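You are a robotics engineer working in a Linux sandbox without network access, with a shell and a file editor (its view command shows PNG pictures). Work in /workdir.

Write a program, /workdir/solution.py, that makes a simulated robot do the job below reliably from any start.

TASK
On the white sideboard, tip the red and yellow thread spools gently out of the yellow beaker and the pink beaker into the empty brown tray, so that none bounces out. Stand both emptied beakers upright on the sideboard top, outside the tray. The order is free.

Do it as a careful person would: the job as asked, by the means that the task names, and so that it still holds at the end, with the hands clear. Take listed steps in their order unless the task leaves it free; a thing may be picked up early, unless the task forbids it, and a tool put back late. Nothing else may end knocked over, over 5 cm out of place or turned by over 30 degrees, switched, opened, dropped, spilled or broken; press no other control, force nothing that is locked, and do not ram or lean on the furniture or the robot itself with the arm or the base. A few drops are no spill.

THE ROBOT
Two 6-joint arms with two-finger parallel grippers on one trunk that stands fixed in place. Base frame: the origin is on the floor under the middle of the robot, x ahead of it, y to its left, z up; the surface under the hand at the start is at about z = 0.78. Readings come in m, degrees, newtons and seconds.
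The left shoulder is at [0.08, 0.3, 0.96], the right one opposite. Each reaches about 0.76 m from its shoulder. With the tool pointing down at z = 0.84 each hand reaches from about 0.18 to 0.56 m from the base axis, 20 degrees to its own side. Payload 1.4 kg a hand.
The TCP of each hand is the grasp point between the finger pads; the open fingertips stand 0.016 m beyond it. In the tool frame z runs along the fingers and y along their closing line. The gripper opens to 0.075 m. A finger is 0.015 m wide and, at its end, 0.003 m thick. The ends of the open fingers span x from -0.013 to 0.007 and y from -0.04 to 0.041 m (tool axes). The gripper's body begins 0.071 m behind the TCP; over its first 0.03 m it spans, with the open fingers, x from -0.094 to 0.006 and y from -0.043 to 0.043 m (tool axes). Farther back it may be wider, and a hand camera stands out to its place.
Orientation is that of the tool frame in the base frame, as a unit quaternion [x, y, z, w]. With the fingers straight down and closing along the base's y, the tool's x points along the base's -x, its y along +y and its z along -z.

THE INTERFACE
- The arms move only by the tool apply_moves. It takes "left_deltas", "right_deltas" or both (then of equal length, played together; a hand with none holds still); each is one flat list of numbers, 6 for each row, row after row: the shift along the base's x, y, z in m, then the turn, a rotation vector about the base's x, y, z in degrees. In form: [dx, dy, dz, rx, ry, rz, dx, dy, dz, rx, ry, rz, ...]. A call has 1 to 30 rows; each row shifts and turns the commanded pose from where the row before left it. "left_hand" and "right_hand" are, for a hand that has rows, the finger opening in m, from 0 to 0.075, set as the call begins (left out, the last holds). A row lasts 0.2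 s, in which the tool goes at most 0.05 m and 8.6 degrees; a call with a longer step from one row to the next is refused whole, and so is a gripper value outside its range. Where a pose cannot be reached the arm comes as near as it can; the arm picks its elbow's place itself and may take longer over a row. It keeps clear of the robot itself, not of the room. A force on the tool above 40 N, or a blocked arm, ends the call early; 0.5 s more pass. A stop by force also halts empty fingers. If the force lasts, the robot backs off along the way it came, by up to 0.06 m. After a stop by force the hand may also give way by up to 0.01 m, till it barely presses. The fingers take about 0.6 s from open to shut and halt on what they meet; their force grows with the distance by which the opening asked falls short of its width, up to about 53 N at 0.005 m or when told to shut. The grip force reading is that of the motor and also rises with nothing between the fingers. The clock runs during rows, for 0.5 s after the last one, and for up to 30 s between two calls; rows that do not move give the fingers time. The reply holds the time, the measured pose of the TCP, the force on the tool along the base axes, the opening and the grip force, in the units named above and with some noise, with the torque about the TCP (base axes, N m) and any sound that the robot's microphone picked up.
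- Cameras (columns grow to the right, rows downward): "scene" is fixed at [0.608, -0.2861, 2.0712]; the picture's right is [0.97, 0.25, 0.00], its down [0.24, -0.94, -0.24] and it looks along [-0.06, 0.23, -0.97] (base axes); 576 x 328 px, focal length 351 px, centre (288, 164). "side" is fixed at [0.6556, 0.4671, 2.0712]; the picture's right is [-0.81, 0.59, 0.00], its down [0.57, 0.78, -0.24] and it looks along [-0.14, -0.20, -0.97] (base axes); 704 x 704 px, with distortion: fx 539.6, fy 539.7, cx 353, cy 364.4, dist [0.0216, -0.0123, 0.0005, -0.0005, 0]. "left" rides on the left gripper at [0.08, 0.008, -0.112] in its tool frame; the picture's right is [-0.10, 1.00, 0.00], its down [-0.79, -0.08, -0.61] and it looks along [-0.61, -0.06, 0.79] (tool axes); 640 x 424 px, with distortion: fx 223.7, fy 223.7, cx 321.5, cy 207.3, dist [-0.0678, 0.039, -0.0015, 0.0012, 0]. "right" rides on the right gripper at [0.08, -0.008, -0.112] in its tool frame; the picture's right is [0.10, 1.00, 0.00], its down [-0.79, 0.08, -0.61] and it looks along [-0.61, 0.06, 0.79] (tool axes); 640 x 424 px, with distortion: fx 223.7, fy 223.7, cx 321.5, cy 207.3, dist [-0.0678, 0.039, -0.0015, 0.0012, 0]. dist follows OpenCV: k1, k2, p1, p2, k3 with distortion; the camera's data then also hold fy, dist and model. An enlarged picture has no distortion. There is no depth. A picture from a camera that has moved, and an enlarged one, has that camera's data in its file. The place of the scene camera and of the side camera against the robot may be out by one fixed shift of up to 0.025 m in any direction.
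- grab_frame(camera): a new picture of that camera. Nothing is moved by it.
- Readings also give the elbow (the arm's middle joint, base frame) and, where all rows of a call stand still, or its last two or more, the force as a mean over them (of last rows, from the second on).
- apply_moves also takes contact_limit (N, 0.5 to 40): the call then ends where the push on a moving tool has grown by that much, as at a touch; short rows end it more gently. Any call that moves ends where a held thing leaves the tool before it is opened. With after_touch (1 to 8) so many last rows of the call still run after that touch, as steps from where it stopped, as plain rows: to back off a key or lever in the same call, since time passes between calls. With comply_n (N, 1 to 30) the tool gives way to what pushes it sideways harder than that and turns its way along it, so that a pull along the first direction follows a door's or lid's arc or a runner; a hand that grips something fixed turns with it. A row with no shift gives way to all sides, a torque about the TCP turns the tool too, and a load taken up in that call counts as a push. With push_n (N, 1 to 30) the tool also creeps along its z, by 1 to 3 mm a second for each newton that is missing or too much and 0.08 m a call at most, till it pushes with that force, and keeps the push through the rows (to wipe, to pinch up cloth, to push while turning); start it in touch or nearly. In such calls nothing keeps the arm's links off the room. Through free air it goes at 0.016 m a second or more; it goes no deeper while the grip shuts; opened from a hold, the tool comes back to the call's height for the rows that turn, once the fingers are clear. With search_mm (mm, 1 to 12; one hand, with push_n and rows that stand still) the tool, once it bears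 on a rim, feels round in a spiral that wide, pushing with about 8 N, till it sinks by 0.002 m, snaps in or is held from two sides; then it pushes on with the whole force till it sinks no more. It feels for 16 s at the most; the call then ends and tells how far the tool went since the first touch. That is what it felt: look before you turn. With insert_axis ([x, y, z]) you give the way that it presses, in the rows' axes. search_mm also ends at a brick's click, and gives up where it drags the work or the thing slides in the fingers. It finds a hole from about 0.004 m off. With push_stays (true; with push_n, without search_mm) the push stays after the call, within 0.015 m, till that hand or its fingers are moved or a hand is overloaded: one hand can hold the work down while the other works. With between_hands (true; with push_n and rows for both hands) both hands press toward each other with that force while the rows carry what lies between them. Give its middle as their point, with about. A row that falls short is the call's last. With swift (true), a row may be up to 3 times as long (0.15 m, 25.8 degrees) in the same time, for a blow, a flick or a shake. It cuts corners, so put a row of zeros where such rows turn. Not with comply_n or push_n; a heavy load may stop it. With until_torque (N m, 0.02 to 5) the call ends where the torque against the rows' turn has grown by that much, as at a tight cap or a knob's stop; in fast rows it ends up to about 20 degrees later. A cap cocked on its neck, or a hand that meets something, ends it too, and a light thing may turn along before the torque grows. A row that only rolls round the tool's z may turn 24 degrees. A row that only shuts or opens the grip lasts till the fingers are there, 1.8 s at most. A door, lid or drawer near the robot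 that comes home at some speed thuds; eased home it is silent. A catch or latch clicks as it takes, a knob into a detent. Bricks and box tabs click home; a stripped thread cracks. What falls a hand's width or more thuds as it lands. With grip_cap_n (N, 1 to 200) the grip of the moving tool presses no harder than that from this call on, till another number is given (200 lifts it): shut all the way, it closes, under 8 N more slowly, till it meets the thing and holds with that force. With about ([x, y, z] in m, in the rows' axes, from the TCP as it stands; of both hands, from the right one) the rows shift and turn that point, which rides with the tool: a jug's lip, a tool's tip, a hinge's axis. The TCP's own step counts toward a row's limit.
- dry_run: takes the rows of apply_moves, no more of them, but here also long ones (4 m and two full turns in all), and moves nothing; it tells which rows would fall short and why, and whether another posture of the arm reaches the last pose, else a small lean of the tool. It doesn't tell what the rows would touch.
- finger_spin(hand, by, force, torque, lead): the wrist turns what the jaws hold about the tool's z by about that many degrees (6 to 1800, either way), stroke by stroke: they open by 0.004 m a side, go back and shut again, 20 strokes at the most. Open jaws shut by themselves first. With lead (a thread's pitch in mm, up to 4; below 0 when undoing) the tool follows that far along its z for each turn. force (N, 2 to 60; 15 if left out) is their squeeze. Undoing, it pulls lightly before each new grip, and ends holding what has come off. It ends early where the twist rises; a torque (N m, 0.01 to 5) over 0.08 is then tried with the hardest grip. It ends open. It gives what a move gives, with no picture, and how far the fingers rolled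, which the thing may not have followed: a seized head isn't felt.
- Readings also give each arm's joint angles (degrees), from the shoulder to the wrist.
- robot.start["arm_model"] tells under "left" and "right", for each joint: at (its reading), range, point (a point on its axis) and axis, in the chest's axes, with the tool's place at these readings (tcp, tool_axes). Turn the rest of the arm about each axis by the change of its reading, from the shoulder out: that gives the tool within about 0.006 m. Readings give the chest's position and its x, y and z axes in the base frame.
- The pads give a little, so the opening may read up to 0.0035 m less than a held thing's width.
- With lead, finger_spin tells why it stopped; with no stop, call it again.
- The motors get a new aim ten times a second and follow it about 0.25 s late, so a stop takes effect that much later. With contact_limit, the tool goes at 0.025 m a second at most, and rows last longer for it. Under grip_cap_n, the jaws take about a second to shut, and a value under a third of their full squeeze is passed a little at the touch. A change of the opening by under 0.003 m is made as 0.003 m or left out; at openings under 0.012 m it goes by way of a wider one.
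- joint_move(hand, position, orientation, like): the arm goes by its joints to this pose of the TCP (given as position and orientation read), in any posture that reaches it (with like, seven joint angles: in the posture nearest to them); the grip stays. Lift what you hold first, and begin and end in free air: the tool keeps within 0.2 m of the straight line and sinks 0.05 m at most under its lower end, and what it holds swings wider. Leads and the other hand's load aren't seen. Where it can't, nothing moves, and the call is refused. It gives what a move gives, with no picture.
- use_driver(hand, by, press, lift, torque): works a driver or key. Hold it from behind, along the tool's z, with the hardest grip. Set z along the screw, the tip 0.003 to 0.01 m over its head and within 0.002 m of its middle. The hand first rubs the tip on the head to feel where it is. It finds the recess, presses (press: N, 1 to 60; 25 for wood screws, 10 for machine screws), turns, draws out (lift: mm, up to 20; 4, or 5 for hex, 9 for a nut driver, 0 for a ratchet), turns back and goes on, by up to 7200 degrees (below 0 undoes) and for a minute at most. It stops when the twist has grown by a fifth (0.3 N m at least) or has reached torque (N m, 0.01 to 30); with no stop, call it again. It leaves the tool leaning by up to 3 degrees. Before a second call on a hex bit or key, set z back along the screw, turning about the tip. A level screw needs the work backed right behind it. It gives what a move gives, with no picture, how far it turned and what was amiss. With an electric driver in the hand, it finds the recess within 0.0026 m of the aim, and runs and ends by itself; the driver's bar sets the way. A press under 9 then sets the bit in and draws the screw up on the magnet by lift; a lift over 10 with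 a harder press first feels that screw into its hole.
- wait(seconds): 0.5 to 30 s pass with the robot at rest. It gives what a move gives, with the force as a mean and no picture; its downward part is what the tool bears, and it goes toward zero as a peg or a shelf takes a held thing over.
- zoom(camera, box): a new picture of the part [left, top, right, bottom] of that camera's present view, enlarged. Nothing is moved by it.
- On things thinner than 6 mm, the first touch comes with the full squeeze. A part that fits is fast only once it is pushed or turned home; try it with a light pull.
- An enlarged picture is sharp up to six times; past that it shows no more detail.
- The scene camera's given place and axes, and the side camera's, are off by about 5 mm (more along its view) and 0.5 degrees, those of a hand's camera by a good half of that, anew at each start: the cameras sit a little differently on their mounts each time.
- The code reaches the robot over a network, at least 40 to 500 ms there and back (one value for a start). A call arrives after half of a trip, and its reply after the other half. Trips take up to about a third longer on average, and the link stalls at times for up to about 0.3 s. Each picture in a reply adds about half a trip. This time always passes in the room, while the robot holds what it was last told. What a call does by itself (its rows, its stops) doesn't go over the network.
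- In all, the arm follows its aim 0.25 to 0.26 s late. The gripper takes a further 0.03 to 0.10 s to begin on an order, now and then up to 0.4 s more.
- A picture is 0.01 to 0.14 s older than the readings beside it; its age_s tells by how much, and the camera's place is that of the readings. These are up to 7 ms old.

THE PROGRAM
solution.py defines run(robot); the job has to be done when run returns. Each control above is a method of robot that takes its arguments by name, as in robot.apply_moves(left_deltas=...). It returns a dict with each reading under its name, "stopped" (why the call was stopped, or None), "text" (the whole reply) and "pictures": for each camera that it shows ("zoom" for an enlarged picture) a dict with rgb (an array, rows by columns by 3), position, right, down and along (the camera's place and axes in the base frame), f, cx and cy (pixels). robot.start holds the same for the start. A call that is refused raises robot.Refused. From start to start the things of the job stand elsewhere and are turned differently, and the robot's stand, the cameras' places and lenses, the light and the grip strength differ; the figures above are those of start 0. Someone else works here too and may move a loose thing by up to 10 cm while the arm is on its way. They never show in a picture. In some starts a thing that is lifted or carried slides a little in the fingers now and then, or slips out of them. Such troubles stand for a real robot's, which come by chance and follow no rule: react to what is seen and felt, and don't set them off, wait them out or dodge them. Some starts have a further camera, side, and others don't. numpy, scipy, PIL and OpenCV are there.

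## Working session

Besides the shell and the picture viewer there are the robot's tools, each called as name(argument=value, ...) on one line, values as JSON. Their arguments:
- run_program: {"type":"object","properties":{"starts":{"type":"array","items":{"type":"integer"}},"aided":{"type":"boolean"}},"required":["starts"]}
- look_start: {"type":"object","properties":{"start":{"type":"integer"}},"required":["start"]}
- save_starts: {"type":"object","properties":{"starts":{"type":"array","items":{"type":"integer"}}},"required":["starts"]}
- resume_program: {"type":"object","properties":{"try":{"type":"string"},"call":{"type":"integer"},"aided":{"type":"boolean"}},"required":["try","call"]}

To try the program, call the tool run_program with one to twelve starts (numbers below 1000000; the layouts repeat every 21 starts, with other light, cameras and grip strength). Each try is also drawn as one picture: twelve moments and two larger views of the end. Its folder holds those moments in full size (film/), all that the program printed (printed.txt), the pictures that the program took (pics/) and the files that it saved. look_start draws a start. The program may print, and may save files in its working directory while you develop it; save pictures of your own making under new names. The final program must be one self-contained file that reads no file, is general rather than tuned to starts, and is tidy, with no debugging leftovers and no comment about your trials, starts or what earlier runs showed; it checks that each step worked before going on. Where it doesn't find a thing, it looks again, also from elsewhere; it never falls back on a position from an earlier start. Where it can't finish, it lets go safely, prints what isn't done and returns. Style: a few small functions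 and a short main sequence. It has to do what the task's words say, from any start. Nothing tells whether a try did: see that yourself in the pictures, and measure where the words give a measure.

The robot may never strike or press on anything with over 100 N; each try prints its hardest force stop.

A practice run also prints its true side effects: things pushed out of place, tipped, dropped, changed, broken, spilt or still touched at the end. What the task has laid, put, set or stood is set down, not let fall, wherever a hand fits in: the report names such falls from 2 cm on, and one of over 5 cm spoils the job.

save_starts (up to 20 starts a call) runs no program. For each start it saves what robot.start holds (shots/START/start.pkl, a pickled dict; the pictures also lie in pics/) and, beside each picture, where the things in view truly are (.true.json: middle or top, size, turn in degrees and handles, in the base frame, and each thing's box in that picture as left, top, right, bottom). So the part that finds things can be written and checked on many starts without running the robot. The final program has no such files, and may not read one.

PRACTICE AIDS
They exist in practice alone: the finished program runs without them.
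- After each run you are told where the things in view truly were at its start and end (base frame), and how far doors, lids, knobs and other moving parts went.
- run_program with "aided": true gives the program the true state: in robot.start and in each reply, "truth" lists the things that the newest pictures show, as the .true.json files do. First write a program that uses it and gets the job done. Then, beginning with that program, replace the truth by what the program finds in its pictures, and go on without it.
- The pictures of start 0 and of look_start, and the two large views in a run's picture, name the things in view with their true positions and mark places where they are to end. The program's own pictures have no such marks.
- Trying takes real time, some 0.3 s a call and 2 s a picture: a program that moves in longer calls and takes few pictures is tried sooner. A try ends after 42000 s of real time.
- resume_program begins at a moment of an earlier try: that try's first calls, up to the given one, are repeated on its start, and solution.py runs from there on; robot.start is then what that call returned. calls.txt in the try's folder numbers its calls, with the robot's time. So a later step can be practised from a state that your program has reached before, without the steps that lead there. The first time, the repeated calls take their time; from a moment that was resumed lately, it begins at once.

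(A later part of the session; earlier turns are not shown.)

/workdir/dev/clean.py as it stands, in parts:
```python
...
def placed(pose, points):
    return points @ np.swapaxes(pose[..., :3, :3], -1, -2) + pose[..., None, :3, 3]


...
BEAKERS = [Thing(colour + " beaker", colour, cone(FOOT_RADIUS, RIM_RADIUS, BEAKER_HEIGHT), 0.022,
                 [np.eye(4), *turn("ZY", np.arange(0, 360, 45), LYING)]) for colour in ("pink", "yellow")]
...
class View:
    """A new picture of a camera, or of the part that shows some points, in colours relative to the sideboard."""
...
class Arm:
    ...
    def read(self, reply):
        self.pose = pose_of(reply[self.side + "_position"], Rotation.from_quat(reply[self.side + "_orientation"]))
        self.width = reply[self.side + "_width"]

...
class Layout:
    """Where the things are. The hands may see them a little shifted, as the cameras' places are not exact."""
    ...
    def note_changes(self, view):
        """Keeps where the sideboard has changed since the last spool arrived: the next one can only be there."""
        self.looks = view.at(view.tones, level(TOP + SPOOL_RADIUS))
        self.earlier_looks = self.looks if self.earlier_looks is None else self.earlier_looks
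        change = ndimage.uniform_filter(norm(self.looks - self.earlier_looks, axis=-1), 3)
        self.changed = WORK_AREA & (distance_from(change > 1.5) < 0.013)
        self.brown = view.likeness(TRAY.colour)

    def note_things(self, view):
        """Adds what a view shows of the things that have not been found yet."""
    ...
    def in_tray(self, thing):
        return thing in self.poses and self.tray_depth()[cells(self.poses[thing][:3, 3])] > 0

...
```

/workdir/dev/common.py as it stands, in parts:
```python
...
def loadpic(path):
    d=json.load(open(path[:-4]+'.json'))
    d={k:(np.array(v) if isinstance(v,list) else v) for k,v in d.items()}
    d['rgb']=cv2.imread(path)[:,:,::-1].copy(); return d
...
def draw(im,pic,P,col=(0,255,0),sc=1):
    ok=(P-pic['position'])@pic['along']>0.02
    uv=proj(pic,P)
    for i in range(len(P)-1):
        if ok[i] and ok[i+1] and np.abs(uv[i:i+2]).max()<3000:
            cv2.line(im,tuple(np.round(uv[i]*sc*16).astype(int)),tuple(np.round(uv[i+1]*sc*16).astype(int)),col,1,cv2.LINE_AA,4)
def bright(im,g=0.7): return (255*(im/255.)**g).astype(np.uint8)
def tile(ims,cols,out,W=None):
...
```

View /workdir/t2.png

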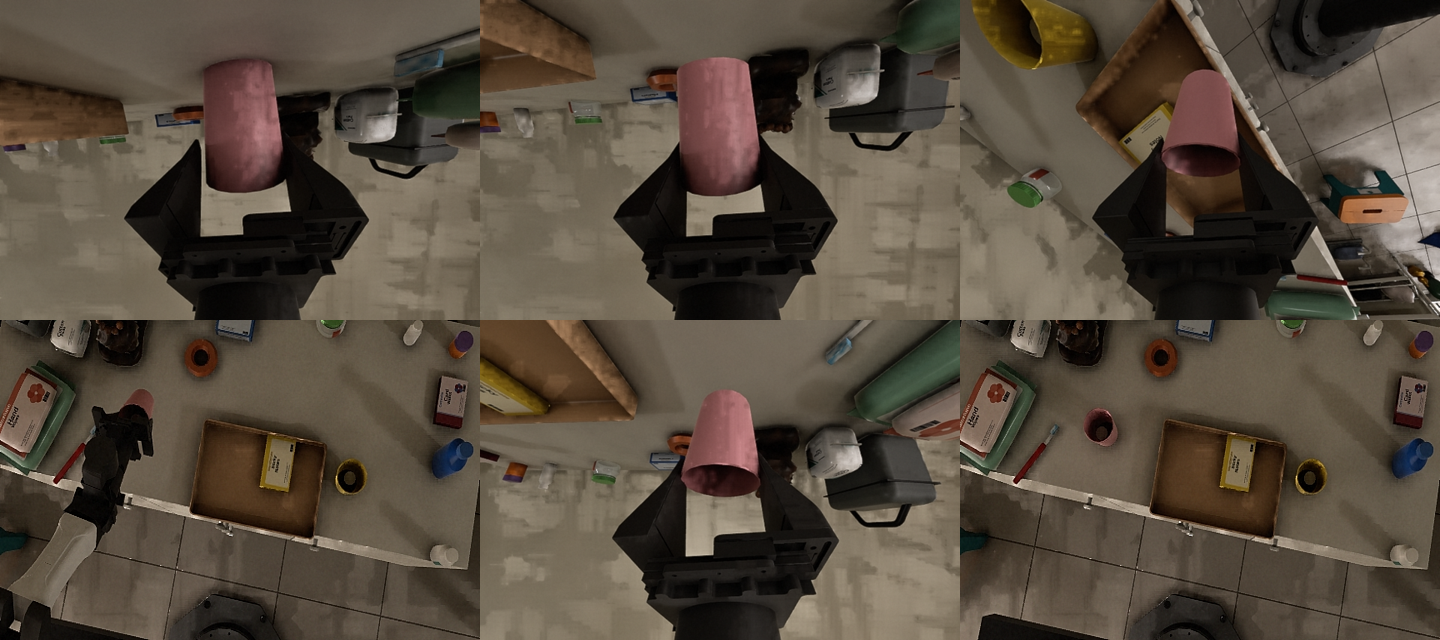

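run_program(starts=[84,85,86,87,88,89,90,91,92,1003,2011,3017])

```text
start 84: the program ran to its end; ended at 217 s after 92 calls; force stops 0; side effects: none; picture: runs/031_start84/film.png
truly, at the start (base frame, m): plastic beaker middle [0.52, -0.2, 0.823], turned 0.0 degrees; catch-all tray middle [0.475, 0.098, 0.8], turned -93.0 degrees; thread spool middle [0.52, -0.2, 0.809], turned 0.0 degrees; sideboard top top [0.652, 0.095, 0.78], turned -90.0 degrees; plastic beaker middle [0.52, 0.3, 0.823], turned 0.0 degrees; thread spool middle [0.52, 0.3, 0.809], turned 0.0 degrees; hand sanitiser bottle middle [0.41, -0.445, 0.83], turned -60.0 degrees; toothbrush middle [0.451, 0.46, 0.787], turned -30.0 degrees; baby oil bottle middle [0.6, -0.42, 0.868], turned 0.0 degrees; sticky notes pack middle [0.515, 0.056, 0.795], turned -3.0 degrees; hand wipes pack middle [0.505, 0.57, 0.85], turned -15.0 degrees; baby wipes pack middle [0.505, 0.57, 0.807], turned 160.0 degrees; tape roll middle [0.71, 0.2, 0.792], turned 0.0 degrees; carved money toad middle [0.735, 0.4, 0.845], turned 0.0 degrees; card wallet case middle [0.73, -0.42, 0.791], turned 0.0 degrees; cotton pads pack middle [0.695, 0.512, 0.825], turned -5.0 degrees
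truly, at the end (base frame, m): plastic beaker middle [0.532, -0.196, 0.823], turned -1.0 degrees; catch-all tray middle [0.475, 0.099, 0.8], turned -93.0 degrees; thread spool middle [0.479, -0.005, 0.798], turned 38.0 degrees; sideboard top top [0.652, 0.095, 0.78], turned -90.0 degrees; plastic beaker middle [0.53, 0.319, 0.823], turned 0.0 degrees; thread spool middle [0.471, 0.127, 0.798], turned 144.0 degrees; hand sanitiser bottle middle [0.41, -0.445, 0.83], turned -60.0 degrees; toothbrush middle [0.451, 0.46, 0.787], turned -30.0 degrees; ballpoint pen middle [0.45, 0.687, 0.784], turned 5.0 degrees; hand wipes pack middle [0.505, 0.57, 0.85], turned -15.0 degrees; baby wipes pack middle [0.505, 0.57, 0.807], turned 160.0 degrees
truly, parts that move: sideboard near door turns from 0 (shut) to 100 (open) degrees: 0 at the start, 0 to 0 on the way, 0 at the end; sideboard top drawer slides from 0 (shut) to 363 (open) mm: 0 at the start, 0 to 0 on the way, 0 at the end; sideboard second drawer slides from 0 (shut) to 363 (open) mm: 0 at the start, 0 to 0 on the way, 0 at the end
Done: both spools are in the tray, both beakers stand.

start 85: the program ran to its end; ended at 218 s after 91 calls; force stops 0; side effects: none; picture: runs/031_start85/film.png
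truly, at the start (base frame, m): plastic beaker middle [0.47, -0.25, 0.823], turned 0.0 degrees; catch-all tray middle [0.482, 0.039, 0.8], turned 88.0 degrees; thread spool middle [0.47, -0.25, 0.809], turned 0.0 degrees; sideboard top top [0.602, 0.045, 0.78], turned -90.0 degrees; plastic beaker middle [0.47, 0.25, 0.823], turned 0.0 degrees; thread spool middle [0.47, 0.25, 0.809], turned 0.0 degrees; toothbrush middle [0.401, 0.41, 0.787], turned -30.0 degrees; hand sanitiser bottle middle [0.36, -0.495, 0.83], turned -60.0 degrees; baby oil bottle middle [0.55, -0.47, 0.868], turned 0.0 degrees; hand wipes pack middle [0.455, 0.52, 0.85], turned -15.0 degrees; baby wipes pack middle [0.455, 0.52, 0.807], turned 160.0 degrees; sticky notes pack middle [0.441, 0.08, 0.795], turned 178.0 degrees; carved money toad middle [0.685, 0.35, 0.845], turned 0.0 degrees; cotton pads pack middle [0.645, 0.462, 0.825], turned -5.0 degrees; tape roll middle [0.66, 0.15, 0.792], turned 0.0 degrees; card wallet case middle [0.68, -0.47, 0.791], turned 0.0 degrees
truly, at the end (base frame, m): plastic beaker middle [0.482, -0.246, 0.823], turned 4.0 degrees; catch-all tray middle [0.482, 0.039, 0.8], turned 88.0 degrees; thread spool middle [0.446, -0.006, 0.798], turned -154.0 degrees; sideboard top top [0.602, 0.045, 0.78], turned -90.0 degrees; plastic beaker middle [0.483, 0.264, 0.823], turned 15.0 degrees; thread spool middle [0.557, 0.004, 0.798], turned 178.0 degrees; hand sanitiser bottle middle [0.36, -0.495, 0.83], turned -60.0 degrees; ballpoint pen middle [0.4, 0.637, 0.784], turned 5.0 degrees; hand wipes pack middle [0.455, 0.52, 0.85], turned -15.0 degrees; toothbrush middle [0.401, 0.41, 0.787], turned -30.0 degrees; baby wipes pack middle [0.455, 0.52, 0.807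], turned 160.0 degrees
truly, parts that move: sideboard near door turns from 0 (shut) to 100 (open) degrees: 0 at the start, 0 to 0 on the way, 0 at the end; sideboard top drawer slides from 0 (shut) to 363 (open) mm: 0 at the start, 0 to 0 on the way, 0 at the end; sideboard second drawer slides from 0 (shut) to 363 (open) mm: 0 at the start, 0 to 0 on the way, 0 at the end
Done: both spools are in the tray, both beakers stand.

start 86: the program ran to its end; ended at 197 s after 89 calls; force stops 0; side effects: none; picture: runs/031_start86/film.png
truly, at the start (base frame, m): plastic beaker middle [0.57, -0.3, 0.823], turned 0.0 degrees; catch-all tray middle [0.563, -0.041, 0.8], turned 80.0 degrees; thread spool middle [0.57, -0.3, 0.809], turned 0.0 degrees; sideboard top top [0.702, -0.005, 0.78], turned -90.0 degrees; plastic beaker middle [0.57, 0.2, 0.823], turned 0.0 degrees; thread spool middle [0.57, 0.2, 0.809], turned 0.0 degrees; toothbrush middle [0.501, 0.36, 0.787], turned -30.0 degrees; hand sanitiser bottle middle [0.46, -0.545, 0.83], turned -60.0 degrees; hand wipes pack middle [0.555, 0.47, 0.85], turned -15.0 degrees; baby wipes pack middle [0.555, 0.47, 0.807], turned 160.0 degrees; ballpoint pen middle [0.5, 0.587, 0.784], turned 5.0 degrees; sticky notes pack middle [0.528, 0.005, 0.795], turned 170.0 degrees; baby oil bottle middle [0.65, -0.52, 0.868], turned 0.0 degrees; cotton pads pack middle [0.745, 0.412, 0.825], turned -5.0 degrees; carved money toad middle [0.785, 0.3, 0.845], turned 0.0 degrees; sideboard far door middle [0.453, 0.405, 0.48], turned to 0.0 degrees (shut 0.0, open 100.0)
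truly, at the end (base frame, m): plastic beaker middle [0.574, -0.301, 0.823], turned 0.0 degrees; catch-all tray middle [0.563, -0.041, 0.8], turned 80.0 degrees; thread spool middle [0.513, -0.137, 0.809], turned 140.0 degrees; sideboard top top [0.702, -0.005, 0.78], turned -90.0 degrees; plastic beaker middle [0.579, 0.2, 0.823], turned -2.0 degrees; thread spool middle [0.623, -0.095, 0.798], turned -62.0 degrees; hand sanitiser bottle middle [0.46, -0.545, 0.83], turned -60.0 degrees
truly, parts that move: sideboard far door turns from 0 (shut) to 100 (open) degrees: 0 at the start, 0 to 0 on the way, 0 at the end; sideboard top drawer slides from 0 (shut) to 363 (open) mm: 0 at the start, 0 to 0 on the way, 0 at the end; sideboard near door turns from 0 (shut) to 100 (open) degrees: 0 at the start, 0 to 0 on the way, 0 at the end; sideboard second drawer slides from 0 (shut) to 363 (open) mm: 0 at the start, 0 to 0 on the way, 0 at the end
Done: both spools are in the tray, both beakers stand.

start 87: the program ran to its end; ended at 188 s after 88 calls; force stops 0; side effects: none; picture: runs/031_start87/film.png
truly, at the start (base frame, m): plastic beaker middle [0.47, -0.25, 0.823], turned 0.0 degrees; catch-all tray middle [0.497, -0.081, 0.8], turned 5.0 degrees; thread spool middle [0.47, -0.25, 0.809], turned 0.0 degrees; sideboard top top [0.602, 0.045, 0.78], turned -90.0 degrees; plastic beaker middle [0.47, 0.25, 0.823], turned 0.0 degrees; thread spool middle [0.47, 0.25, 0.809], turned 0.0 degrees; toothbrush middle [0.401, 0.41, 0.787], turned -30.0 degrees; hand sanitiser bottle middle [0.36, -0.495, 0.83], turned -60.0 degrees; hand wipes pack middle [0.455, 0.52, 0.85], turned -15.0 degrees; baby oil bottle middle [0.55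, -0.47, 0.868], turned 0.0 degrees; baby wipes pack middle [0.455, 0.52, 0.807], turned 160.0 degrees; carved money toad middle [0.685, 0.35, 0.845], turned 0.0 degrees; cotton pads pack middle [0.645, 0.462, 0.825], turned -5.0 degrees; sticky notes pack middle [0.533, -0.035, 0.795], turned 95.0 degrees; tape roll middle [0.66, 0.15, 0.792], turned 0.0 degrees; card wallet case middle [0.68, -0.47, 0.791], turned 0.0 degrees
truly, at the end (base frame, m): plastic beaker middle [0.479, -0.257, 0.823], turned -27.0 degrees; catch-all tray middle [0.497, -0.081, 0.8], turned 5.0 degrees; thread spool middle [0.424, -0.14, 0.798], turned -168.0 degrees; sideboard top top [0.602, 0.045, 0.78], turned -90.0 degrees; plastic beaker middle [0.488, 0.243, 0.823], turned -4.0 degrees; thread spool middle [0.46, -0.013, 0.798], turned 128.0 degrees; hand sanitiser bottle middle [0.36, -0.495, 0.83], turned -60.0 degrees; ballpoint pen middle [0.4, 0.637, 0.784], turned 5.0 degrees; hand wipes pack middle [0.455, 0.52, 0.85], turned -15.0 degrees; toothbrush middle [0.401, 0.41, 0.787], turned -30.0 degrees; baby wipes pack middle [0.455, 0.52, 0.807], turned 160.0 degrees
truly, parts that move: sideboard near door turns from 0 (shut) to 100 (open) degrees: 0 at the start, 0 to 0 on the way, 0 at the end; sideboard top drawer slides from 0 (shut) to 363 (open) mm: 0 at the start, 0 to 0 on the way, 0 at the end
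Done: both spools are in the tray, both beakers stand.

start 88: the program ran to its end; ended at 221 s after 92 calls; force stops 0; side effects: none; picture: runs/031_start88/film.png
truly, at the start (base frame, m): plastic beaker middle [0.47, -0.25, 0.823], turned 0.0 degrees; catch-all tray middle [0.468, -0.038, 0.8], turned -97.0 degrees; thread spool middle [0.47, -0.25, 0.809], turned 0.0 degrees; sideboard top top [0.602, 0.045, 0.78], turned -90.0 degrees; plastic beaker middle [0.47, 0.25, 0.823], turned 0.0 degrees; thread spool middle [0.47, 0.25, 0.809], turned 0.0 degrees; toothbrush middle [0.401, 0.41, 0.787], turned -30.0 degrees; hand sanitiser bottle middle [0.36, -0.495, 0.83], turned -60.0 degrees; baby oil bottle middle [0.55, -0.47, 0.868], turned 0.0 degrees; hand wipes pack middle [0.455, 0.52, 0.85], turned -15.0 degrees; baby wipes pack middle [0.455, 0.52, 0.807], turned 160.0 degrees; sticky notes pack middle [0.505, -0.083, 0.795], turned -7.0 degrees; carved money toad middle [0.685, 0.35, 0.845], turned 0.0 degrees; cotton pads pack middle [0.645, 0.462, 0.825], turned -5.0 degrees; tape roll middle [0.66, 0.15, 0.792], turned 0.0 degrees; card wallet case middle [0.68, -0.47, 0.791], turned 0.0 degrees
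truly, at the end (base frame, m): plastic beaker middle [0.475, -0.255, 0.823], turned -26.0 degrees; catch-all tray middle [0.468, -0.038, 0.8], turned -97.0 degrees; thread spool middle [0.542, -0.029, 0.808], turned 116.0 degrees; sideboard top top [0.602, 0.045, 0.78], turned -90.0 degrees; plastic beaker middle [0.484, 0.248, 0.823], turned -14.0 degrees; thread spool middle [0.452, -0.03, 0.798], turned -87.0 degrees; hand sanitiser bottle middle [0.36, -0.495, 0.83], turned -60.0 degrees; ballpoint pen middle [0.4, 0.637, 0.784], turned 5.0 degrees; hand wipes pack middle [0.455, 0.52, 0.85], turned -15.0 degrees; toothbrush middle [0.401, 0.41, 0.787], turned -30.0 degrees; baby wipes pack middle [0.455, 0.52, 0.807], turned 160.0 degrees
truly, parts that move: sideboard near door turns from 0 (shut) to 100 (open) degrees: 0 at the start, 0 to 0 on the way, 0 at the end; sideboard top drawer slides from 0 (shut) to 363 (open) mm: 0 at the start, 0 to 0 on the way, 0 at the end
Done: both spools are in the tray, both beakers stand.

start 89: the program ran to its end; ended at 224 s after 94 calls; force stops 0; side effects: none; picture: runs/031_start89/film.png
truly, at the start (base frame, m): plastic beaker middle [0.52, -0.3, 0.823], turned 0.0 degrees; catch-all tray middle [0.518, -0.083, 0.8], turned -79.0 degrees; thread spool middle [0.52, -0.3, 0.809], turned 0.0 degrees; sideboard top top [0.652, -0.005, 0.78], turned -90.0 degrees; plastic beaker middle [0.52, 0.2, 0.823], turned 0.0 degrees; thread spool middle [0.52, 0.2, 0.809], turned 0.0 degrees; hand sanitiser bottle middle [0.41, -0.545, 0.83], turned -60.0 degrees; toothbrush middle [0.451, 0.36, 0.787], turned -30.0 degrees; hand wipes pack middle [0.505, 0.47, 0.85], turned -15.0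 degrees; baby wipes pack middle [0.505, 0.47, 0.807], turned 160.0 degrees; baby oil bottle middle [0.6, -0.52, 0.868], turned 0.0 degrees; ballpoint pen middle [0.45, 0.587, 0.784], turned 5.0 degrees; cotton pads pack middle [0.695, 0.412, 0.825], turned -5.0 degrees; carved money toad middle [0.735, 0.3, 0.845], turned 0.0 degrees; tape roll middle [0.71, 0.1, 0.792], turned 0.0 degrees; sideboard far door middle [0.403, 0.405, 0.48], turned to 0.0 degrees (shut 0.0, open 100.0)
truly, at the end (base frame, m): plastic beaker middle [0.529, -0.31, 0.823], turned -1.0 degrees; catch-all tray middle [0.518, -0.083, 0.8], turned -79.0 degrees; thread spool middle [0.419, 0.011, 0.798], turned -158.0 degrees; sideboard top top [0.652, -0.005, 0.78], turned -90.0 degrees; plastic beaker middle [0.526, 0.201, 0.823], turned -1.0 degrees; thread spool middle [0.465, -0.085, 0.798], turned -72.0 degrees; hand sanitiser bottle middle [0.41, -0.545, 0.83], turned -60.0 degrees; ballpoint pen middle [0.45, 0.587, 0.784], turned 5.0 degrees
truly, parts that move: sideboard far door turns from 0 (shut) to 100 (open) degrees: 0 at the start, 0 to 0 on the way, 0 at the end; sideboard near door turns from 0 (shut) to 100 (open) degrees: 0 at the start, 0 to 0 on the way, 0 at the end; sideboard top drawer slides from 0 (shut) to 363 (open) mm: 0 at the start, 0 to 0 on the way, 0 at the end; sideboard second drawer slides from 0 (shut) to 363 (open) mm: 0 at the start, 0 to 0 on the way, 0 at the end
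Done: both spools are in the tray, both beakers stand.

start 90: the program ran to its end; ended at 241 s after 92 calls; force stops 0; side effects: none; picture: runs/031_start90/film.png
truly, at the start (base frame, m): plastic beaker middle [0.57, -0.3, 0.823], turned 0.0 degrees; catch-all tray middle [0.551, -0.067, 0.8], turned 77.0 degrees; thread spool middle [0.57, -0.3, 0.809], turned 0.0 degrees; sideboard top top [0.702, -0.005, 0.78], turned -90.0 degrees; plastic beaker middle [0.57, 0.2, 0.823], turned 0.0 degrees; thread spool middle [0.57, 0.2, 0.809], turned 0.0 degrees; toothbrush middle [0.501, 0.36, 0.787], turned -30.0 degrees; hand sanitiser bottle middle [0.46, -0.545, 0.83], turned -60.0 degrees; hand wipes pack middle [0.555, 0.47, 0.85], turned -15.0 degrees; baby wipes pack middle [0.555, 0.47, 0.807], turned 160.0 degrees; ballpoint pen middle [0.5, 0.587, 0.784], turned 5.0 degrees; baby oil bottle middle [0.65, -0.52, 0.868], turned 0.0 degrees; sticky notes pack middle [0.519, -0.018, 0.795], turned 167.0 degrees; cotton pads pack middle [0.745, 0.412, 0.825], turned -5.0 degrees; carved money toad middle [0.785, 0.3, 0.845], turned 0.0 degrees; sideboard far door middle [0.453, 0.405, 0.48], turned to 0.0 degrees (shut 0.0, open 100.0)
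truly, at the end (base frame, m): plastic beaker middle [0.578, -0.301, 0.823], turned 0.0 degrees; catch-all tray middle [0.551, -0.067, 0.8], turned 77.0 degrees; thread spool middle [0.524, -0.095, 0.798], turned -152.0 degrees; sideboard top top [0.702, -0.005, 0.78], turned -90.0 degrees; plastic beaker middle [0.579, 0.196, 0.823], turned -9.0 degrees; thread spool middle [0.615, -0.129, 0.798], turned -29.0 degrees; hand sanitiser bottle middle [0.46, -0.545, 0.83], turned -60.0 degrees; ballpoint pen middle [0.5, 0.587, 0.784], turned 5.0 degrees
truly, parts that move: sideboard far door turns from 0 (shut) to 100 (open) degrees: 0 at the start, 0 to 0 on the way, 0 at the end; sideboard top drawer slides from 0 (shut) to 363 (open) mm: 0 at the start, 0 to 0 on the way, 0 at the end; sideboard near door turns from 0 (shut) to 100 (open) degrees: 0 at the start, 0 to 0 on the way, 0 at the end
Done: both spools are in the tray, both beakers stand.

start 91: the program ran to its end; ended at 195 s after 89 calls; force stops 0; side effects: none; picture: runs/031_start91/film.png
truly, at the start (base frame, m): plastic beaker middle [0.52, -0.3, 0.823], turned 0.0 degrees; catch-all tray middle [0.511, -0.037, 0.8], turned 88.0 degrees; thread spool middle [0.52, -0.3, 0.809], turned 0.0 degrees; sideboard top top [0.652, -0.005, 0.78], turned -90.0 degrees; plastic beaker middle [0.52, 0.2, 0.823], turned 0.0 degrees; thread spool middle [0.52, 0.2, 0.809], turned 0.0 degrees; hand sanitiser bottle middle [0.41, -0.545, 0.83], turned -60.0 degrees; toothbrush middle [0.451, 0.36, 0.787], turned -30.0 degrees; hand wipes pack middle [0.505, 0.47, 0.85], turned -15.0 degrees; baby wipes pack middle [0.505, 0.47, 0.807], turned 160.0 degrees; baby oil bottle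 middle [0.6, -0.52, 0.868], turned 0.0 degrees; ballpoint pen middle [0.45, 0.587, 0.784], turned 5.0 degrees; sticky notes pack middle [0.47, 0.004, 0.795], turned 178.0 degrees; cotton pads pack middle [0.695, 0.412, 0.825], turned -5.0 degrees; carved money toad middle [0.735, 0.3, 0.845], turned 0.0 degrees; tape roll middle [0.71, 0.1, 0.792], turned 0.0 degrees
truly, at the end (base frame, m): plastic beaker middle [0.532, -0.299, 0.823], turned -1.0 degrees; catch-all tray middle [0.511, -0.037, 0.8], turned 88.0 degrees; thread spool middle [0.529, -0.164, 0.812], turned 159.0 degrees; sideboard top top [0.652, -0.005, 0.78], turned -90.0 degrees; plastic beaker middle [0.527, 0.196, 0.823], turned 0.0 degrees; thread spool middle [0.581, -0.092, 0.798], turned -18.0 degrees; hand sanitiser bottle middle [0.41, -0.545, 0.83], turned -60.0 degrees; ballpoint pen middle [0.45, 0.587, 0.784], turned 5.0 degrees
truly, parts that move: sideboard near door turns from 0 (shut) to 100 (open) degrees: 0 at the start, 0 to 0 on the way, 0 at the end; sideboard top drawer slides from 0 (shut) to 363 (open) mm: 0 at the start, 0 to 0 on the way, 0 at the end; sideboard second drawer slides from 0 (shut) to 363 (open) mm: 0 at the start, 0 to 0 on the way, 0 at the end
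Done: both spools are in the tray, both beakers stand.

start 92: the program ran to its end; ended at 256 s after 117 calls; force stops 0; side effects: none; picture: runs/031_start92/film.png
truly, at the start (base frame, m): plastic beaker middle [0.47, -0.25, 0.823], turned 0.0 degrees; catch-all tray middle [0.475, -0.049, 0.8], turned 90.0 degrees; thread spool middle [0.47, -0.25, 0.809], turned 0.0 degrees; sideboard top top [0.602, 0.045, 0.78], turned -90.0 degrees; plastic beaker middle [0.47, 0.25, 0.823], turned 0.0 degrees; thread spool middle [0.47, 0.25, 0.809], turned 0.0 degrees; toothbrush middle [0.401, 0.41, 0.787], turned -30.0 degrees; hand sanitiser bottle middle [0.36, -0.495, 0.83], turned -60.0 degrees; baby oil bottle middle [0.55, -0.47, 0.868], turned 0.0 degrees; hand wipes pack middle [0.455, 0.52, 0.85], turned -15.0 degrees; baby wipes pack middle [0.455, 0.52, 0.807], turned 160.0 degrees; carved money toad middle [0.685, 0.35, 0.845], turned 0.0 degrees; cotton pads pack middle [0.645, 0.462, 0.825], turned -5.0 degrees; sticky notes pack middle [0.433, -0.009, 0.795], turned -180.0 degrees; tape roll middle [0.66, 0.15, 0.792], turned 0.0 degrees; card wallet case middle [0.68, -0.47, 0.791], turned 0.0 degrees
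truly, at the end (base frame, m): plastic beaker middle [0.492, -0.268, 0.823], turned -26.0 degrees; catch-all tray middle [0.475, -0.049, 0.8], turned 90.0 degrees; thread spool middle [0.467, -0.105, 0.798], turned 38.0 degrees; sideboard top top [0.602, 0.045, 0.78], turned -90.0 degrees; plastic beaker middle [0.478, 0.247, 0.823], turned 8.0 degrees; thread spool middle [0.545, -0.015, 0.798], turned -32.0 degrees; hand sanitiser bottle middle [0.36, -0.495, 0.83], turned -60.0 degrees; ballpoint pen middle [0.4, 0.637, 0.784], turned 5.0 degrees; hand wipes pack middle [0.455, 0.52, 0.85], turned -15.0 degrees; toothbrush middle [0.401, 0.41, 0.787], turned -30.0 degrees; baby wipes pack middle [0.455, 0.52, 0.807], turned 160.0 degrees
truly, parts that move: sideboard near door turns from 0 (shut) to 100 (open) degrees: 0 at the start, 0 to 0 on the way, 0 at the end; sideboard top drawer slides from 0 (shut) to 363 (open) mm: 0 at the start, 0 to 0 on the way, 0 at the end
Done: both spools are in the tray, both beakers stand.

start 1003: the program ran to its end; ended at 205 s after 92 calls; force stops 0; side effects: none; picture: runs/031_start1003/film.png
truly, at the start (base frame, m): plastic beaker middle [0.52, -0.3, 0.823], turned 0.0 degrees; catch-all tray middle [0.501, -0.071, 0.8], turned 95.0 degrees; thread spool middle [0.52, -0.3, 0.809], turned 0.0 degrees; sideboard top top [0.652, -0.005, 0.78], turned -90.0 degrees; plastic beaker middle [0.52, 0.2, 0.823], turned 0.0 degrees; thread spool middle [0.52, 0.2, 0.809], turned 0.0 degrees; hand sanitiser bottle middle [0.41, -0.545, 0.83], turned -60.0 degrees; toothbrush middle [0.451, 0.36, 0.787], turned -30.0 degrees; hand wipes pack middle [0.505, 0.47, 0.85], turned -15.0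 degrees; baby wipes pack middle [0.505, 0.47, 0.807], turned 160.0 degrees; baby oil bottle middle [0.6, -0.52, 0.868], turned 0.0 degrees; ballpoint pen middle [0.45, 0.587, 0.784], turned 5.0 degrees; cotton pads pack middle [0.695, 0.412, 0.825], turned -5.0 degrees; carved money toad middle [0.735, 0.3, 0.845], turned 0.0 degrees; sticky notes pack middle [0.456, -0.035, 0.795], turned -175.0 degrees; tape roll middle [0.71, 0.1, 0.792], turned 0.0 degrees
truly, at the end (base frame, m): plastic beaker middle [0.53, -0.302, 0.823], turned 1.0 degrees; catch-all tray middle [0.501, -0.071, 0.8], turned 95.0 degrees; thread spool middle [0.516, -0.108, 0.809], turned -100.0 degrees; sideboard top top [0.652, -0.005, 0.78], turned -90.0 degrees; plastic beaker middle [0.525, 0.202, 0.823], turned -4.0 degrees; thread spool middle [0.555, -0.067, 0.798], turned -38.0 degrees; hand sanitiser bottle middle [0.41, -0.545, 0.83], turned -60.0 degrees; ballpoint pen middle [0.45, 0.587, 0.784], turned 5.0 degrees; hand wipes pack middle [0.505, 0.47, 0.85], turned -15.0 degrees; toothbrush middle [0.451, 0.36, 0.787], turned -30.0 degrees; baby wipes pack middle [0.505, 0.47, 0.807], turned 160.0 degrees
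truly, parts that move: sideboard near door turns from 0 (shut) to 100 (open) degrees: 0 at the start, 0 to 0 on the way, 0 at the end; sideboard top drawer slides from 0 (shut) to 363 (open) mm: 0 at the start, 0 to 0 on the way, 0 at the end; sideboard second drawer slides from 0 (shut) to 363 (open) mm: 0 at the start, 0 to 0 on the way, 0 at the end
Done: both spools are in the tray, both beakers stand.

start 2011: the program ran to its end; ended at 210 s after 92 calls; force stops 0; side effects: none; picture: runs/031_start2011/film.png
truly, at the start (base frame, m): plastic beaker middle [0.52, -0.3, 0.823], turned 0.0 degrees; catch-all tray middle [0.501, -0.071, 0.8], turned 95.0 degrees; thread spool middle [0.52, -0.3, 0.809], turned 0.0 degrees; sideboard top top [0.652, -0.005, 0.78], turned -90.0 degrees; plastic beaker middle [0.52, 0.2, 0.823], turned 0.0 degrees; thread spool middle [0.52, 0.2, 0.809], turned 0.0 degrees; hand sanitiser bottle middle [0.41, -0.545, 0.83], turned -60.0 degrees; toothbrush middle [0.451, 0.36, 0.787], turned -30.0 degrees; hand wipes pack middle [0.505, 0.47, 0.85], turned -15.0 degrees; baby wipes pack middle [0.505, 0.47, 0.807], turned 160.0 degrees; baby oil bottle middle [0.6, -0.52, 0.868], turned 0.0 degrees; ballpoint pen middle [0.45, 0.587, 0.784], turned 5.0 degrees; cotton pads pack middle [0.695, 0.412, 0.825], turned -5.0 degrees; carved money toad middle [0.735, 0.3, 0.845], turned 0.0 degrees; sticky notes pack middle [0.456, -0.035, 0.795], turned -175.0 degrees; tape roll middle [0.71, 0.1, 0.792], turned 0.0 degrees
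truly, at the end (base frame, m): plastic beaker middle [0.534, -0.299, 0.823], turned 0.0 degrees; catch-all tray middle [0.501, -0.071, 0.8], turned 95.0 degrees; thread spool middle [0.524, -0.122, 0.809], turned -97.0 degrees; sideboard top top [0.652, -0.005, 0.78], turned -90.0 degrees; plastic beaker middle [0.525, 0.199, 0.823], turned -8.0 degrees; thread spool middle [0.541, -0.049, 0.798], turned -23.0 degrees; hand sanitiser bottle middle [0.41, -0.545, 0.83], turned -60.0 degrees; ballpoint pen middle [0.45, 0.587, 0.784], turned 5.0 degrees; hand wipes pack middle [0.505, 0.47, 0.85], turned -15.0 degrees; toothbrush middle [0.451, 0.36, 0.787], turned -30.0 degrees; baby wipes pack middle [0.505, 0.47, 0.807], turned 160.0 degrees
truly, parts that move: sideboard near door turns from 0 (shut) to 100 (open) degrees: 0 at the start, 0 to 0 on the way, 0 at the end; sideboard top drawer slides from 0 (shut) to 363 (open) mm: 0 at the start, 0 to 0 on the way, 0 at the end
Done: both spools are in the tray, both beakers stand.

start 3017: the program ran to its end; ended at 205 s after 92 calls; force stops 0; side effects: none; picture: runs/031_start3017/film.png
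truly, at the start (base frame, m): plastic beaker middle [0.57, -0.25, 0.823], turned 0.0 degrees; catch-all tray middle [0.551, -0.001, 0.8], turned -71.0 degrees; thread spool middle [0.57, -0.25, 0.809], turned 0.0 degrees; sideboard top top [0.702, 0.045, 0.78], turned -90.0 degrees; plastic beaker middle [0.57, 0.25, 0.823], turned 0.0 degrees; thread spool middle [0.57, 0.25, 0.809], turned 0.0 degrees; toothbrush middle [0.501, 0.41, 0.787], turned -30.0 degrees; hand sanitiser bottle middle [0.46, -0.495, 0.83], turned -60.0 degrees; hand wipes pack middle [0.555, 0.52, 0.85], turned -15.0 degrees; baby wipes pack middle [0.555, 0.52, 0.807], turned 160.0 degrees; baby oil bottle middle [0.65, -0.47, 0.868], turned 0.0 degrees; sticky notes pack middle [0.604, -0.025, 0.795], turned 19.0 degrees; ballpoint pen middle [0.5, 0.637, 0.784], turned 5.0 degrees; cotton pads pack middle [0.745, 0.462, 0.825], turned -5.0 degrees; carved money toad middle [0.785, 0.35, 0.845], turned 0.0 degrees; tape roll middle [0.76, 0.15, 0.792], turned 0.0 degrees
truly, at the end (base frame, m): plastic beaker middle [0.575, -0.247, 0.823], turned 4.0 degrees; catch-all tray middle [0.55, -0.001, 0.8], turned -71.0 degrees; thread spool middle [0.528, -0.061, 0.798], turned 35.0 degrees; sideboard top top [0.702, 0.045, 0.78], turned -90.0 degrees; plastic beaker middle [0.578, 0.247, 0.823], turned -4.0 degrees; thread spool middle [0.526, -0.145, 0.798], turned -78.0 degrees; hand sanitiser bottle middle [0.46, -0.495, 0.83], turned -60.0 degrees
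truly, parts that move: sideboard near door turns from 0 (shut) to 100 (open) degrees: 0 at the start, 0 to 0 on the way, 0 at the end; sideboard top drawer slides from 0 (shut) to 363 (open) mm: 0 at the start, 0 to 0 on the way, 0 at the end; sideboard second drawer slides from 0 (shut) to 363 (open) mm: 0 at the start, 0 to 0 on the way, 0 at the end
Done: both spools are in the tray, both beakers stand.
```

```bash
cd /workdir && cat > dev/ends.py <<'E'
import sys, glob, json
from PIL import Image, ImageDraw
ds=sorted(glob.glob(f'/workdir/runs/{sys.argv[1]}_start*'),key=lambda d:int(d.split('start')[1]))
W=Image.new('RGB',(1600,3*300))
for i,d in enumerate(ds):
    fs=sorted(glob.glob(d+'/pics/*_zoom.png')); P=[json.load(open(x[:-4]+'.json')) for x in fs]
    scene=P[0]; f=[x for x,p in zip(fs,P) if p['position']==scene['position'] and abs(p['f']-scene['f'])<1]
    im=Image.open(f[-1]).convert('RGB'); im.thumbnail((400,300)); im=im.point(lambda v:255*(v/255)**0.7)
    ImageDraw.Draw(im).text((4,4),d.split('start')[1],fill=(255,0,0)); W.paste(im,((i%4)*400,(i//4)*300))
W.save(sys.argv[2])
E
python3 dev/ends.py 030 t3.png; python3 dev/ends.py 031 t4.png
```

```text
(no output)
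```

View /workdir/t3.png

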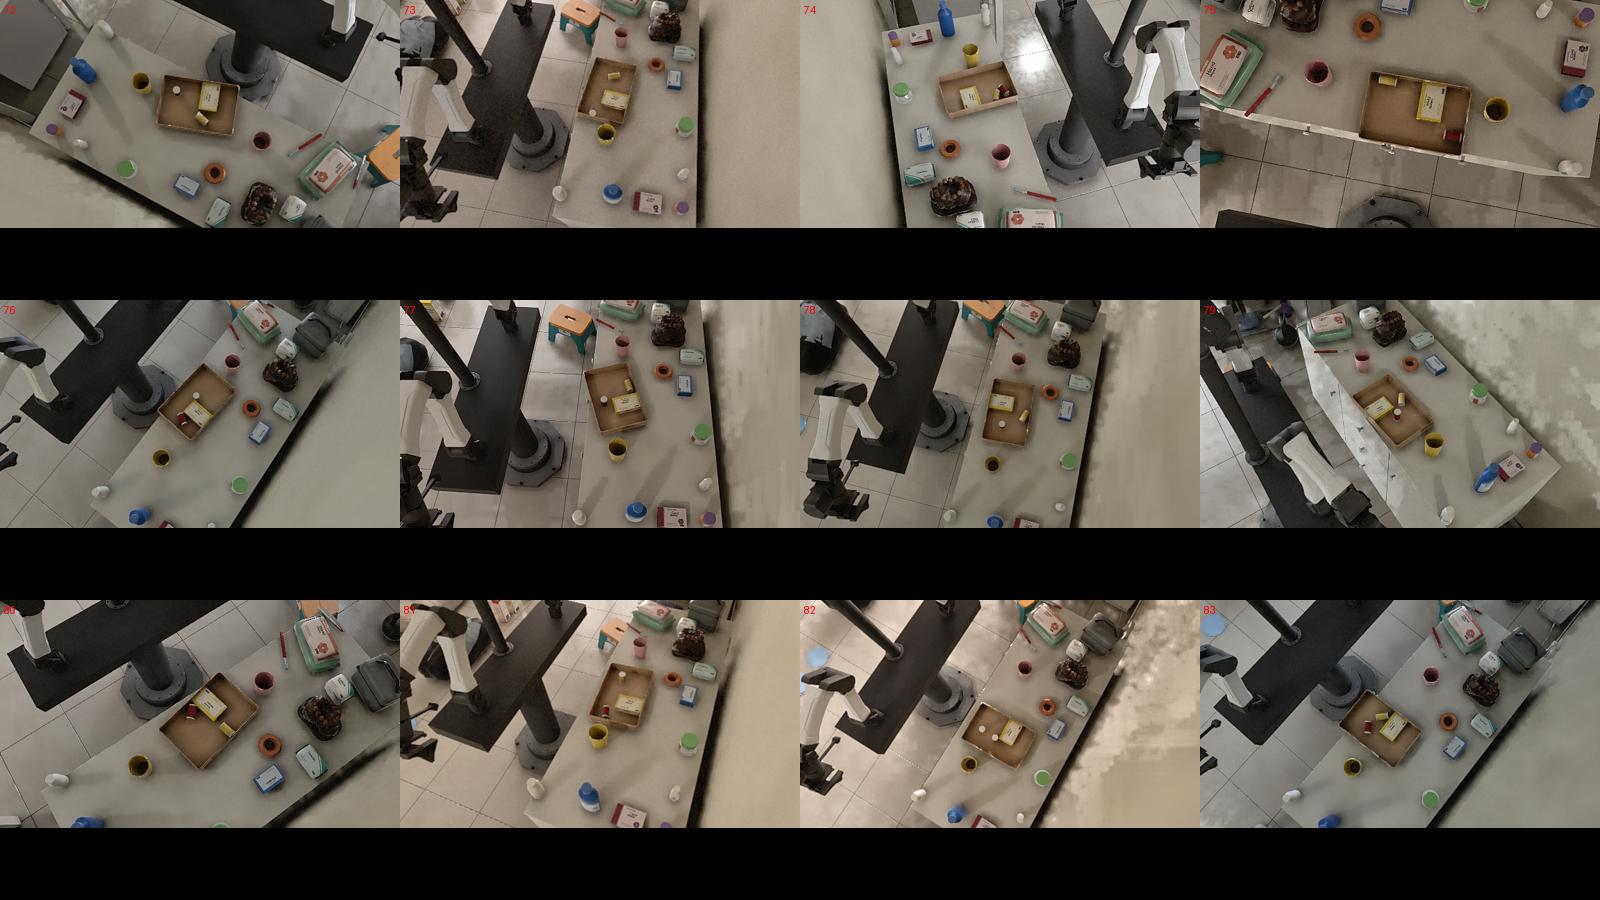

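View /workdir/t4.png

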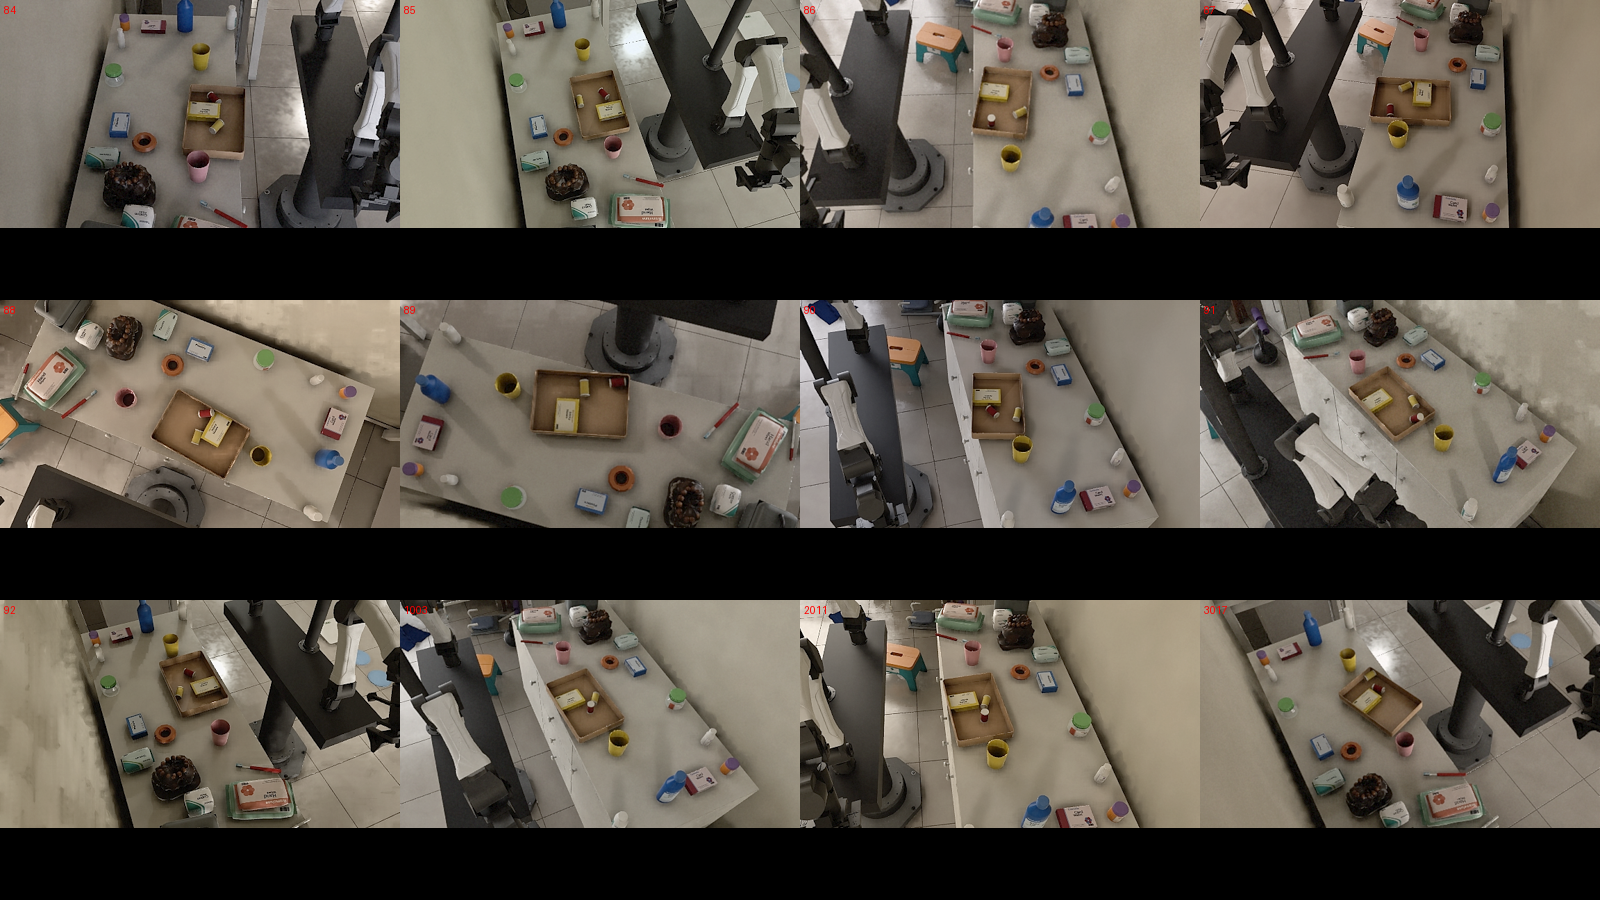

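View /workdir/runs/031_start92/film.png

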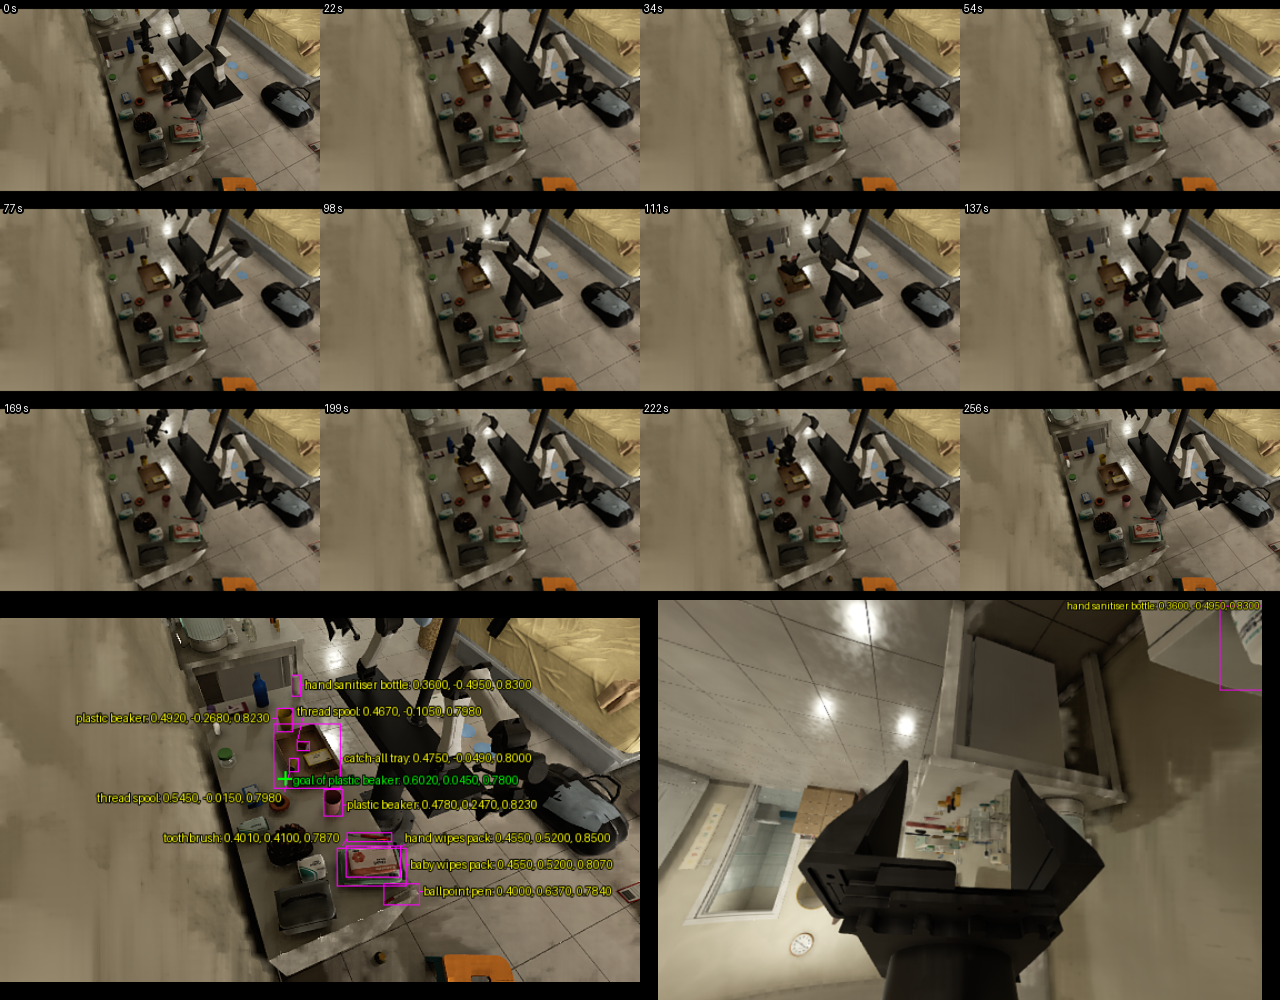

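```bash
cd /workdir && python3 - <<'E'
import numpy as np
D={84:((.475,.099,-93),[(.479,-.005),(.471,.127)],[(.532,-.196),(.53,.319)]),
85:((.482,.039,88),[(.446,-.006),(.557,.004)],[(.482,-.246),(.483,.264)]),
86:((.563,-.041,80),[(.513,-.137),(.623,-.095)],[(.574,-.301),(.579,.2)]),
87:((.497,-.081,5),[(.424,-.14),(.46,-.013)],[(.479,-.257),(.488,.243)]),
88:((.468,-.038,-97),[(.542,-.029),(.452,-.03)],[(.475,-.255),(.484,.248)]),
89:((.518,-.083,-79),[(.419,.011),(.465,-.085)],[(.529,-.31),(.526,.201)]),
90:((.551,-.067,77),[(.524,-.095),(.615,-.129)],[(.578,-.301),(.579,.196)]),
91:((.511,-.037,88),[(.529,-.164),(.581,-.092)],[(.532,-.299),(.527,.196)]),
92:((.475,-.049,90),[(.467,-.105),(.545,-.015)],[(.492,-.268),(.478,.247)]),
1003:((.501,-.071,95),[(.516,-.108),(.555,-.067)],[(.53,-.302),(.525,.202)]),
2011:((.501,-.071,95),[(.524,-.122),(.541,-.049)],[(.534,-.299),(.525,.199)]),
3017:((.55,-.001,-71),[(.528,-.061),(.526,-.145)],[(.575,-.247),(.578,.247)])}
def depth(t,p):
    a=np.radians(t[2]); d=np.subtract(p,t[:2]); l=np.array([d@[np.cos(a),np.sin(a)],d@[-np.sin(a),np.cos(a)]]); return round(1000*([.15,.1]-abs(l)).min())
for s,(t,sp,b) in D.items(): print(s,'spools inside by',[depth(t,p) for p in sp],'beaker middles outside by',[-depth(t,p) for p in b])
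E
cut -c1-40 runs/031_start92/calls.txt | awk '{printf "%s:%s ", $1, substr($4,1,1)}'; echo; cmp solution.py runs/031_start92/solution.py && cmp solution.py runs/030_start72/solution.py && echo same
```

```text
84 spools inside by [46, 95] beaker middles outside by [142, 73]
85 spools inside by [66, 24] beaker middles outside by [135, 75]
86 spools inside by [47, 32] beaker middles outside by [104, 90]
87 spools inside by [48, 29] beaker middles outside by [74, 224]
88 spools inside by [28, 83] beaker middles outside by [65, 136]
89 spools inside by [21, 48] beaker middles outside by [75, 127]
90 spools inside by [80, 24] beaker middles outside by [72, 113]
91 spools inside by [24, 28] beaker middles outside by [111, 83]
92 spools inside by [92, 30] beaker middles outside by [69, 146]
1003 spools inside by [88, 46] beaker middles outside by [83, 120]
2011 spools inside by [82, 58] beaker middles outside by [80, 117]
3017 spools inside by [60, 22] beaker middles outside by [91, 75]
1:a 2:a 3:z 4:z 5:a 6:z 7:a 8:z 9:a 10:a 11:z 12:a 13:z 14:a 15:a 16:a 17:z 18:z 19:a 20:z 21:a 22:a 23:a 24:a 25:a 26:a 27:a 28:z 29:z 30:a 31:a 32:z 33:a 34:z 35:a 36:z 37:a 38:a 39:z 40:a 41:z 42:a 43:a 44:a 45:z 46:a 47:z 48:z 49:a 50:a 51:a 52:a 53:a 54:a 55:a 56:a 57:a 58:z 59:a 60:a 61:z 62:a 63:z 64:a 65:a 66:a 67:a 68:a 69:a 70:a 71:z 72:z 73:a 74:a 75:z 76:a 77:z 78:a 79:z 80:a 81:a 82:z 83:a 84:z 85:a 86:a 87:a 88:z 89:a 90:a 91:z 92:z 93:a 94:a 95:a 96:a 97:a 98:a 99:a 100:a 101:a 102:z 103:a 104:a 105:a 106:z 107:a 108:z 109:a 110:a 111:a 112:a 113:a 114:a 115:a 116:z 117:z 
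same
```

```bash
cd /workdir/dev && cat > dbg92.py <<'E'
import sys
exec(open('plan.py').read().split("if __name__")[0])
class Feed:
    def __init__(s,st): s.start=st; s.q=[]
    def zoom(s,**k): return {'pictures':{'zoom':s.q.pop(0)}}
P='/workdir/runs/031_start92/pics/'; fs=sorted(glob.glob(P+'*_zoom.png'))
r=Feed({'pictures':{'scene':loadpic(P+'000_scene.png')}}); r.q=[loadpic(f) for f in fs[:2]]
lay=Layout(r,[]); v=View(r,'scene'); lay.note_changes(v); lay.note_things(v)
im=bright(v.picture['rgb']).copy()
for t,p in lay.poses.items():
    print(t.name,p[:3,3].round(3),'tilt',np.degrees(np.arccos(p[2,2].clip(-1,1))).round(),'in tray',lay.in_tray(t))
    if t in BEAKERS:
        for part in np.split(placed(p,t.shape),2): draw(im,v.picture,part)
tile([cv2.resize(im[:200,150:450],None,fx=2.1,fy=2.1)]+[loadpic(f)['rgb'] for f in (fs[2],fs[6],fs[9])],2,'/workdir/t.png',640)
E
python3 dbg92.py
```

```text
brown tray [ 0.474 -0.048  0.8  ] tilt 0.0 in tray True
pink beaker [0.47  0.253 0.823] tilt 0.0 in tray False
yellow beaker [ 0.461 -0.284  0.811] tilt 85.0 in tray False
```

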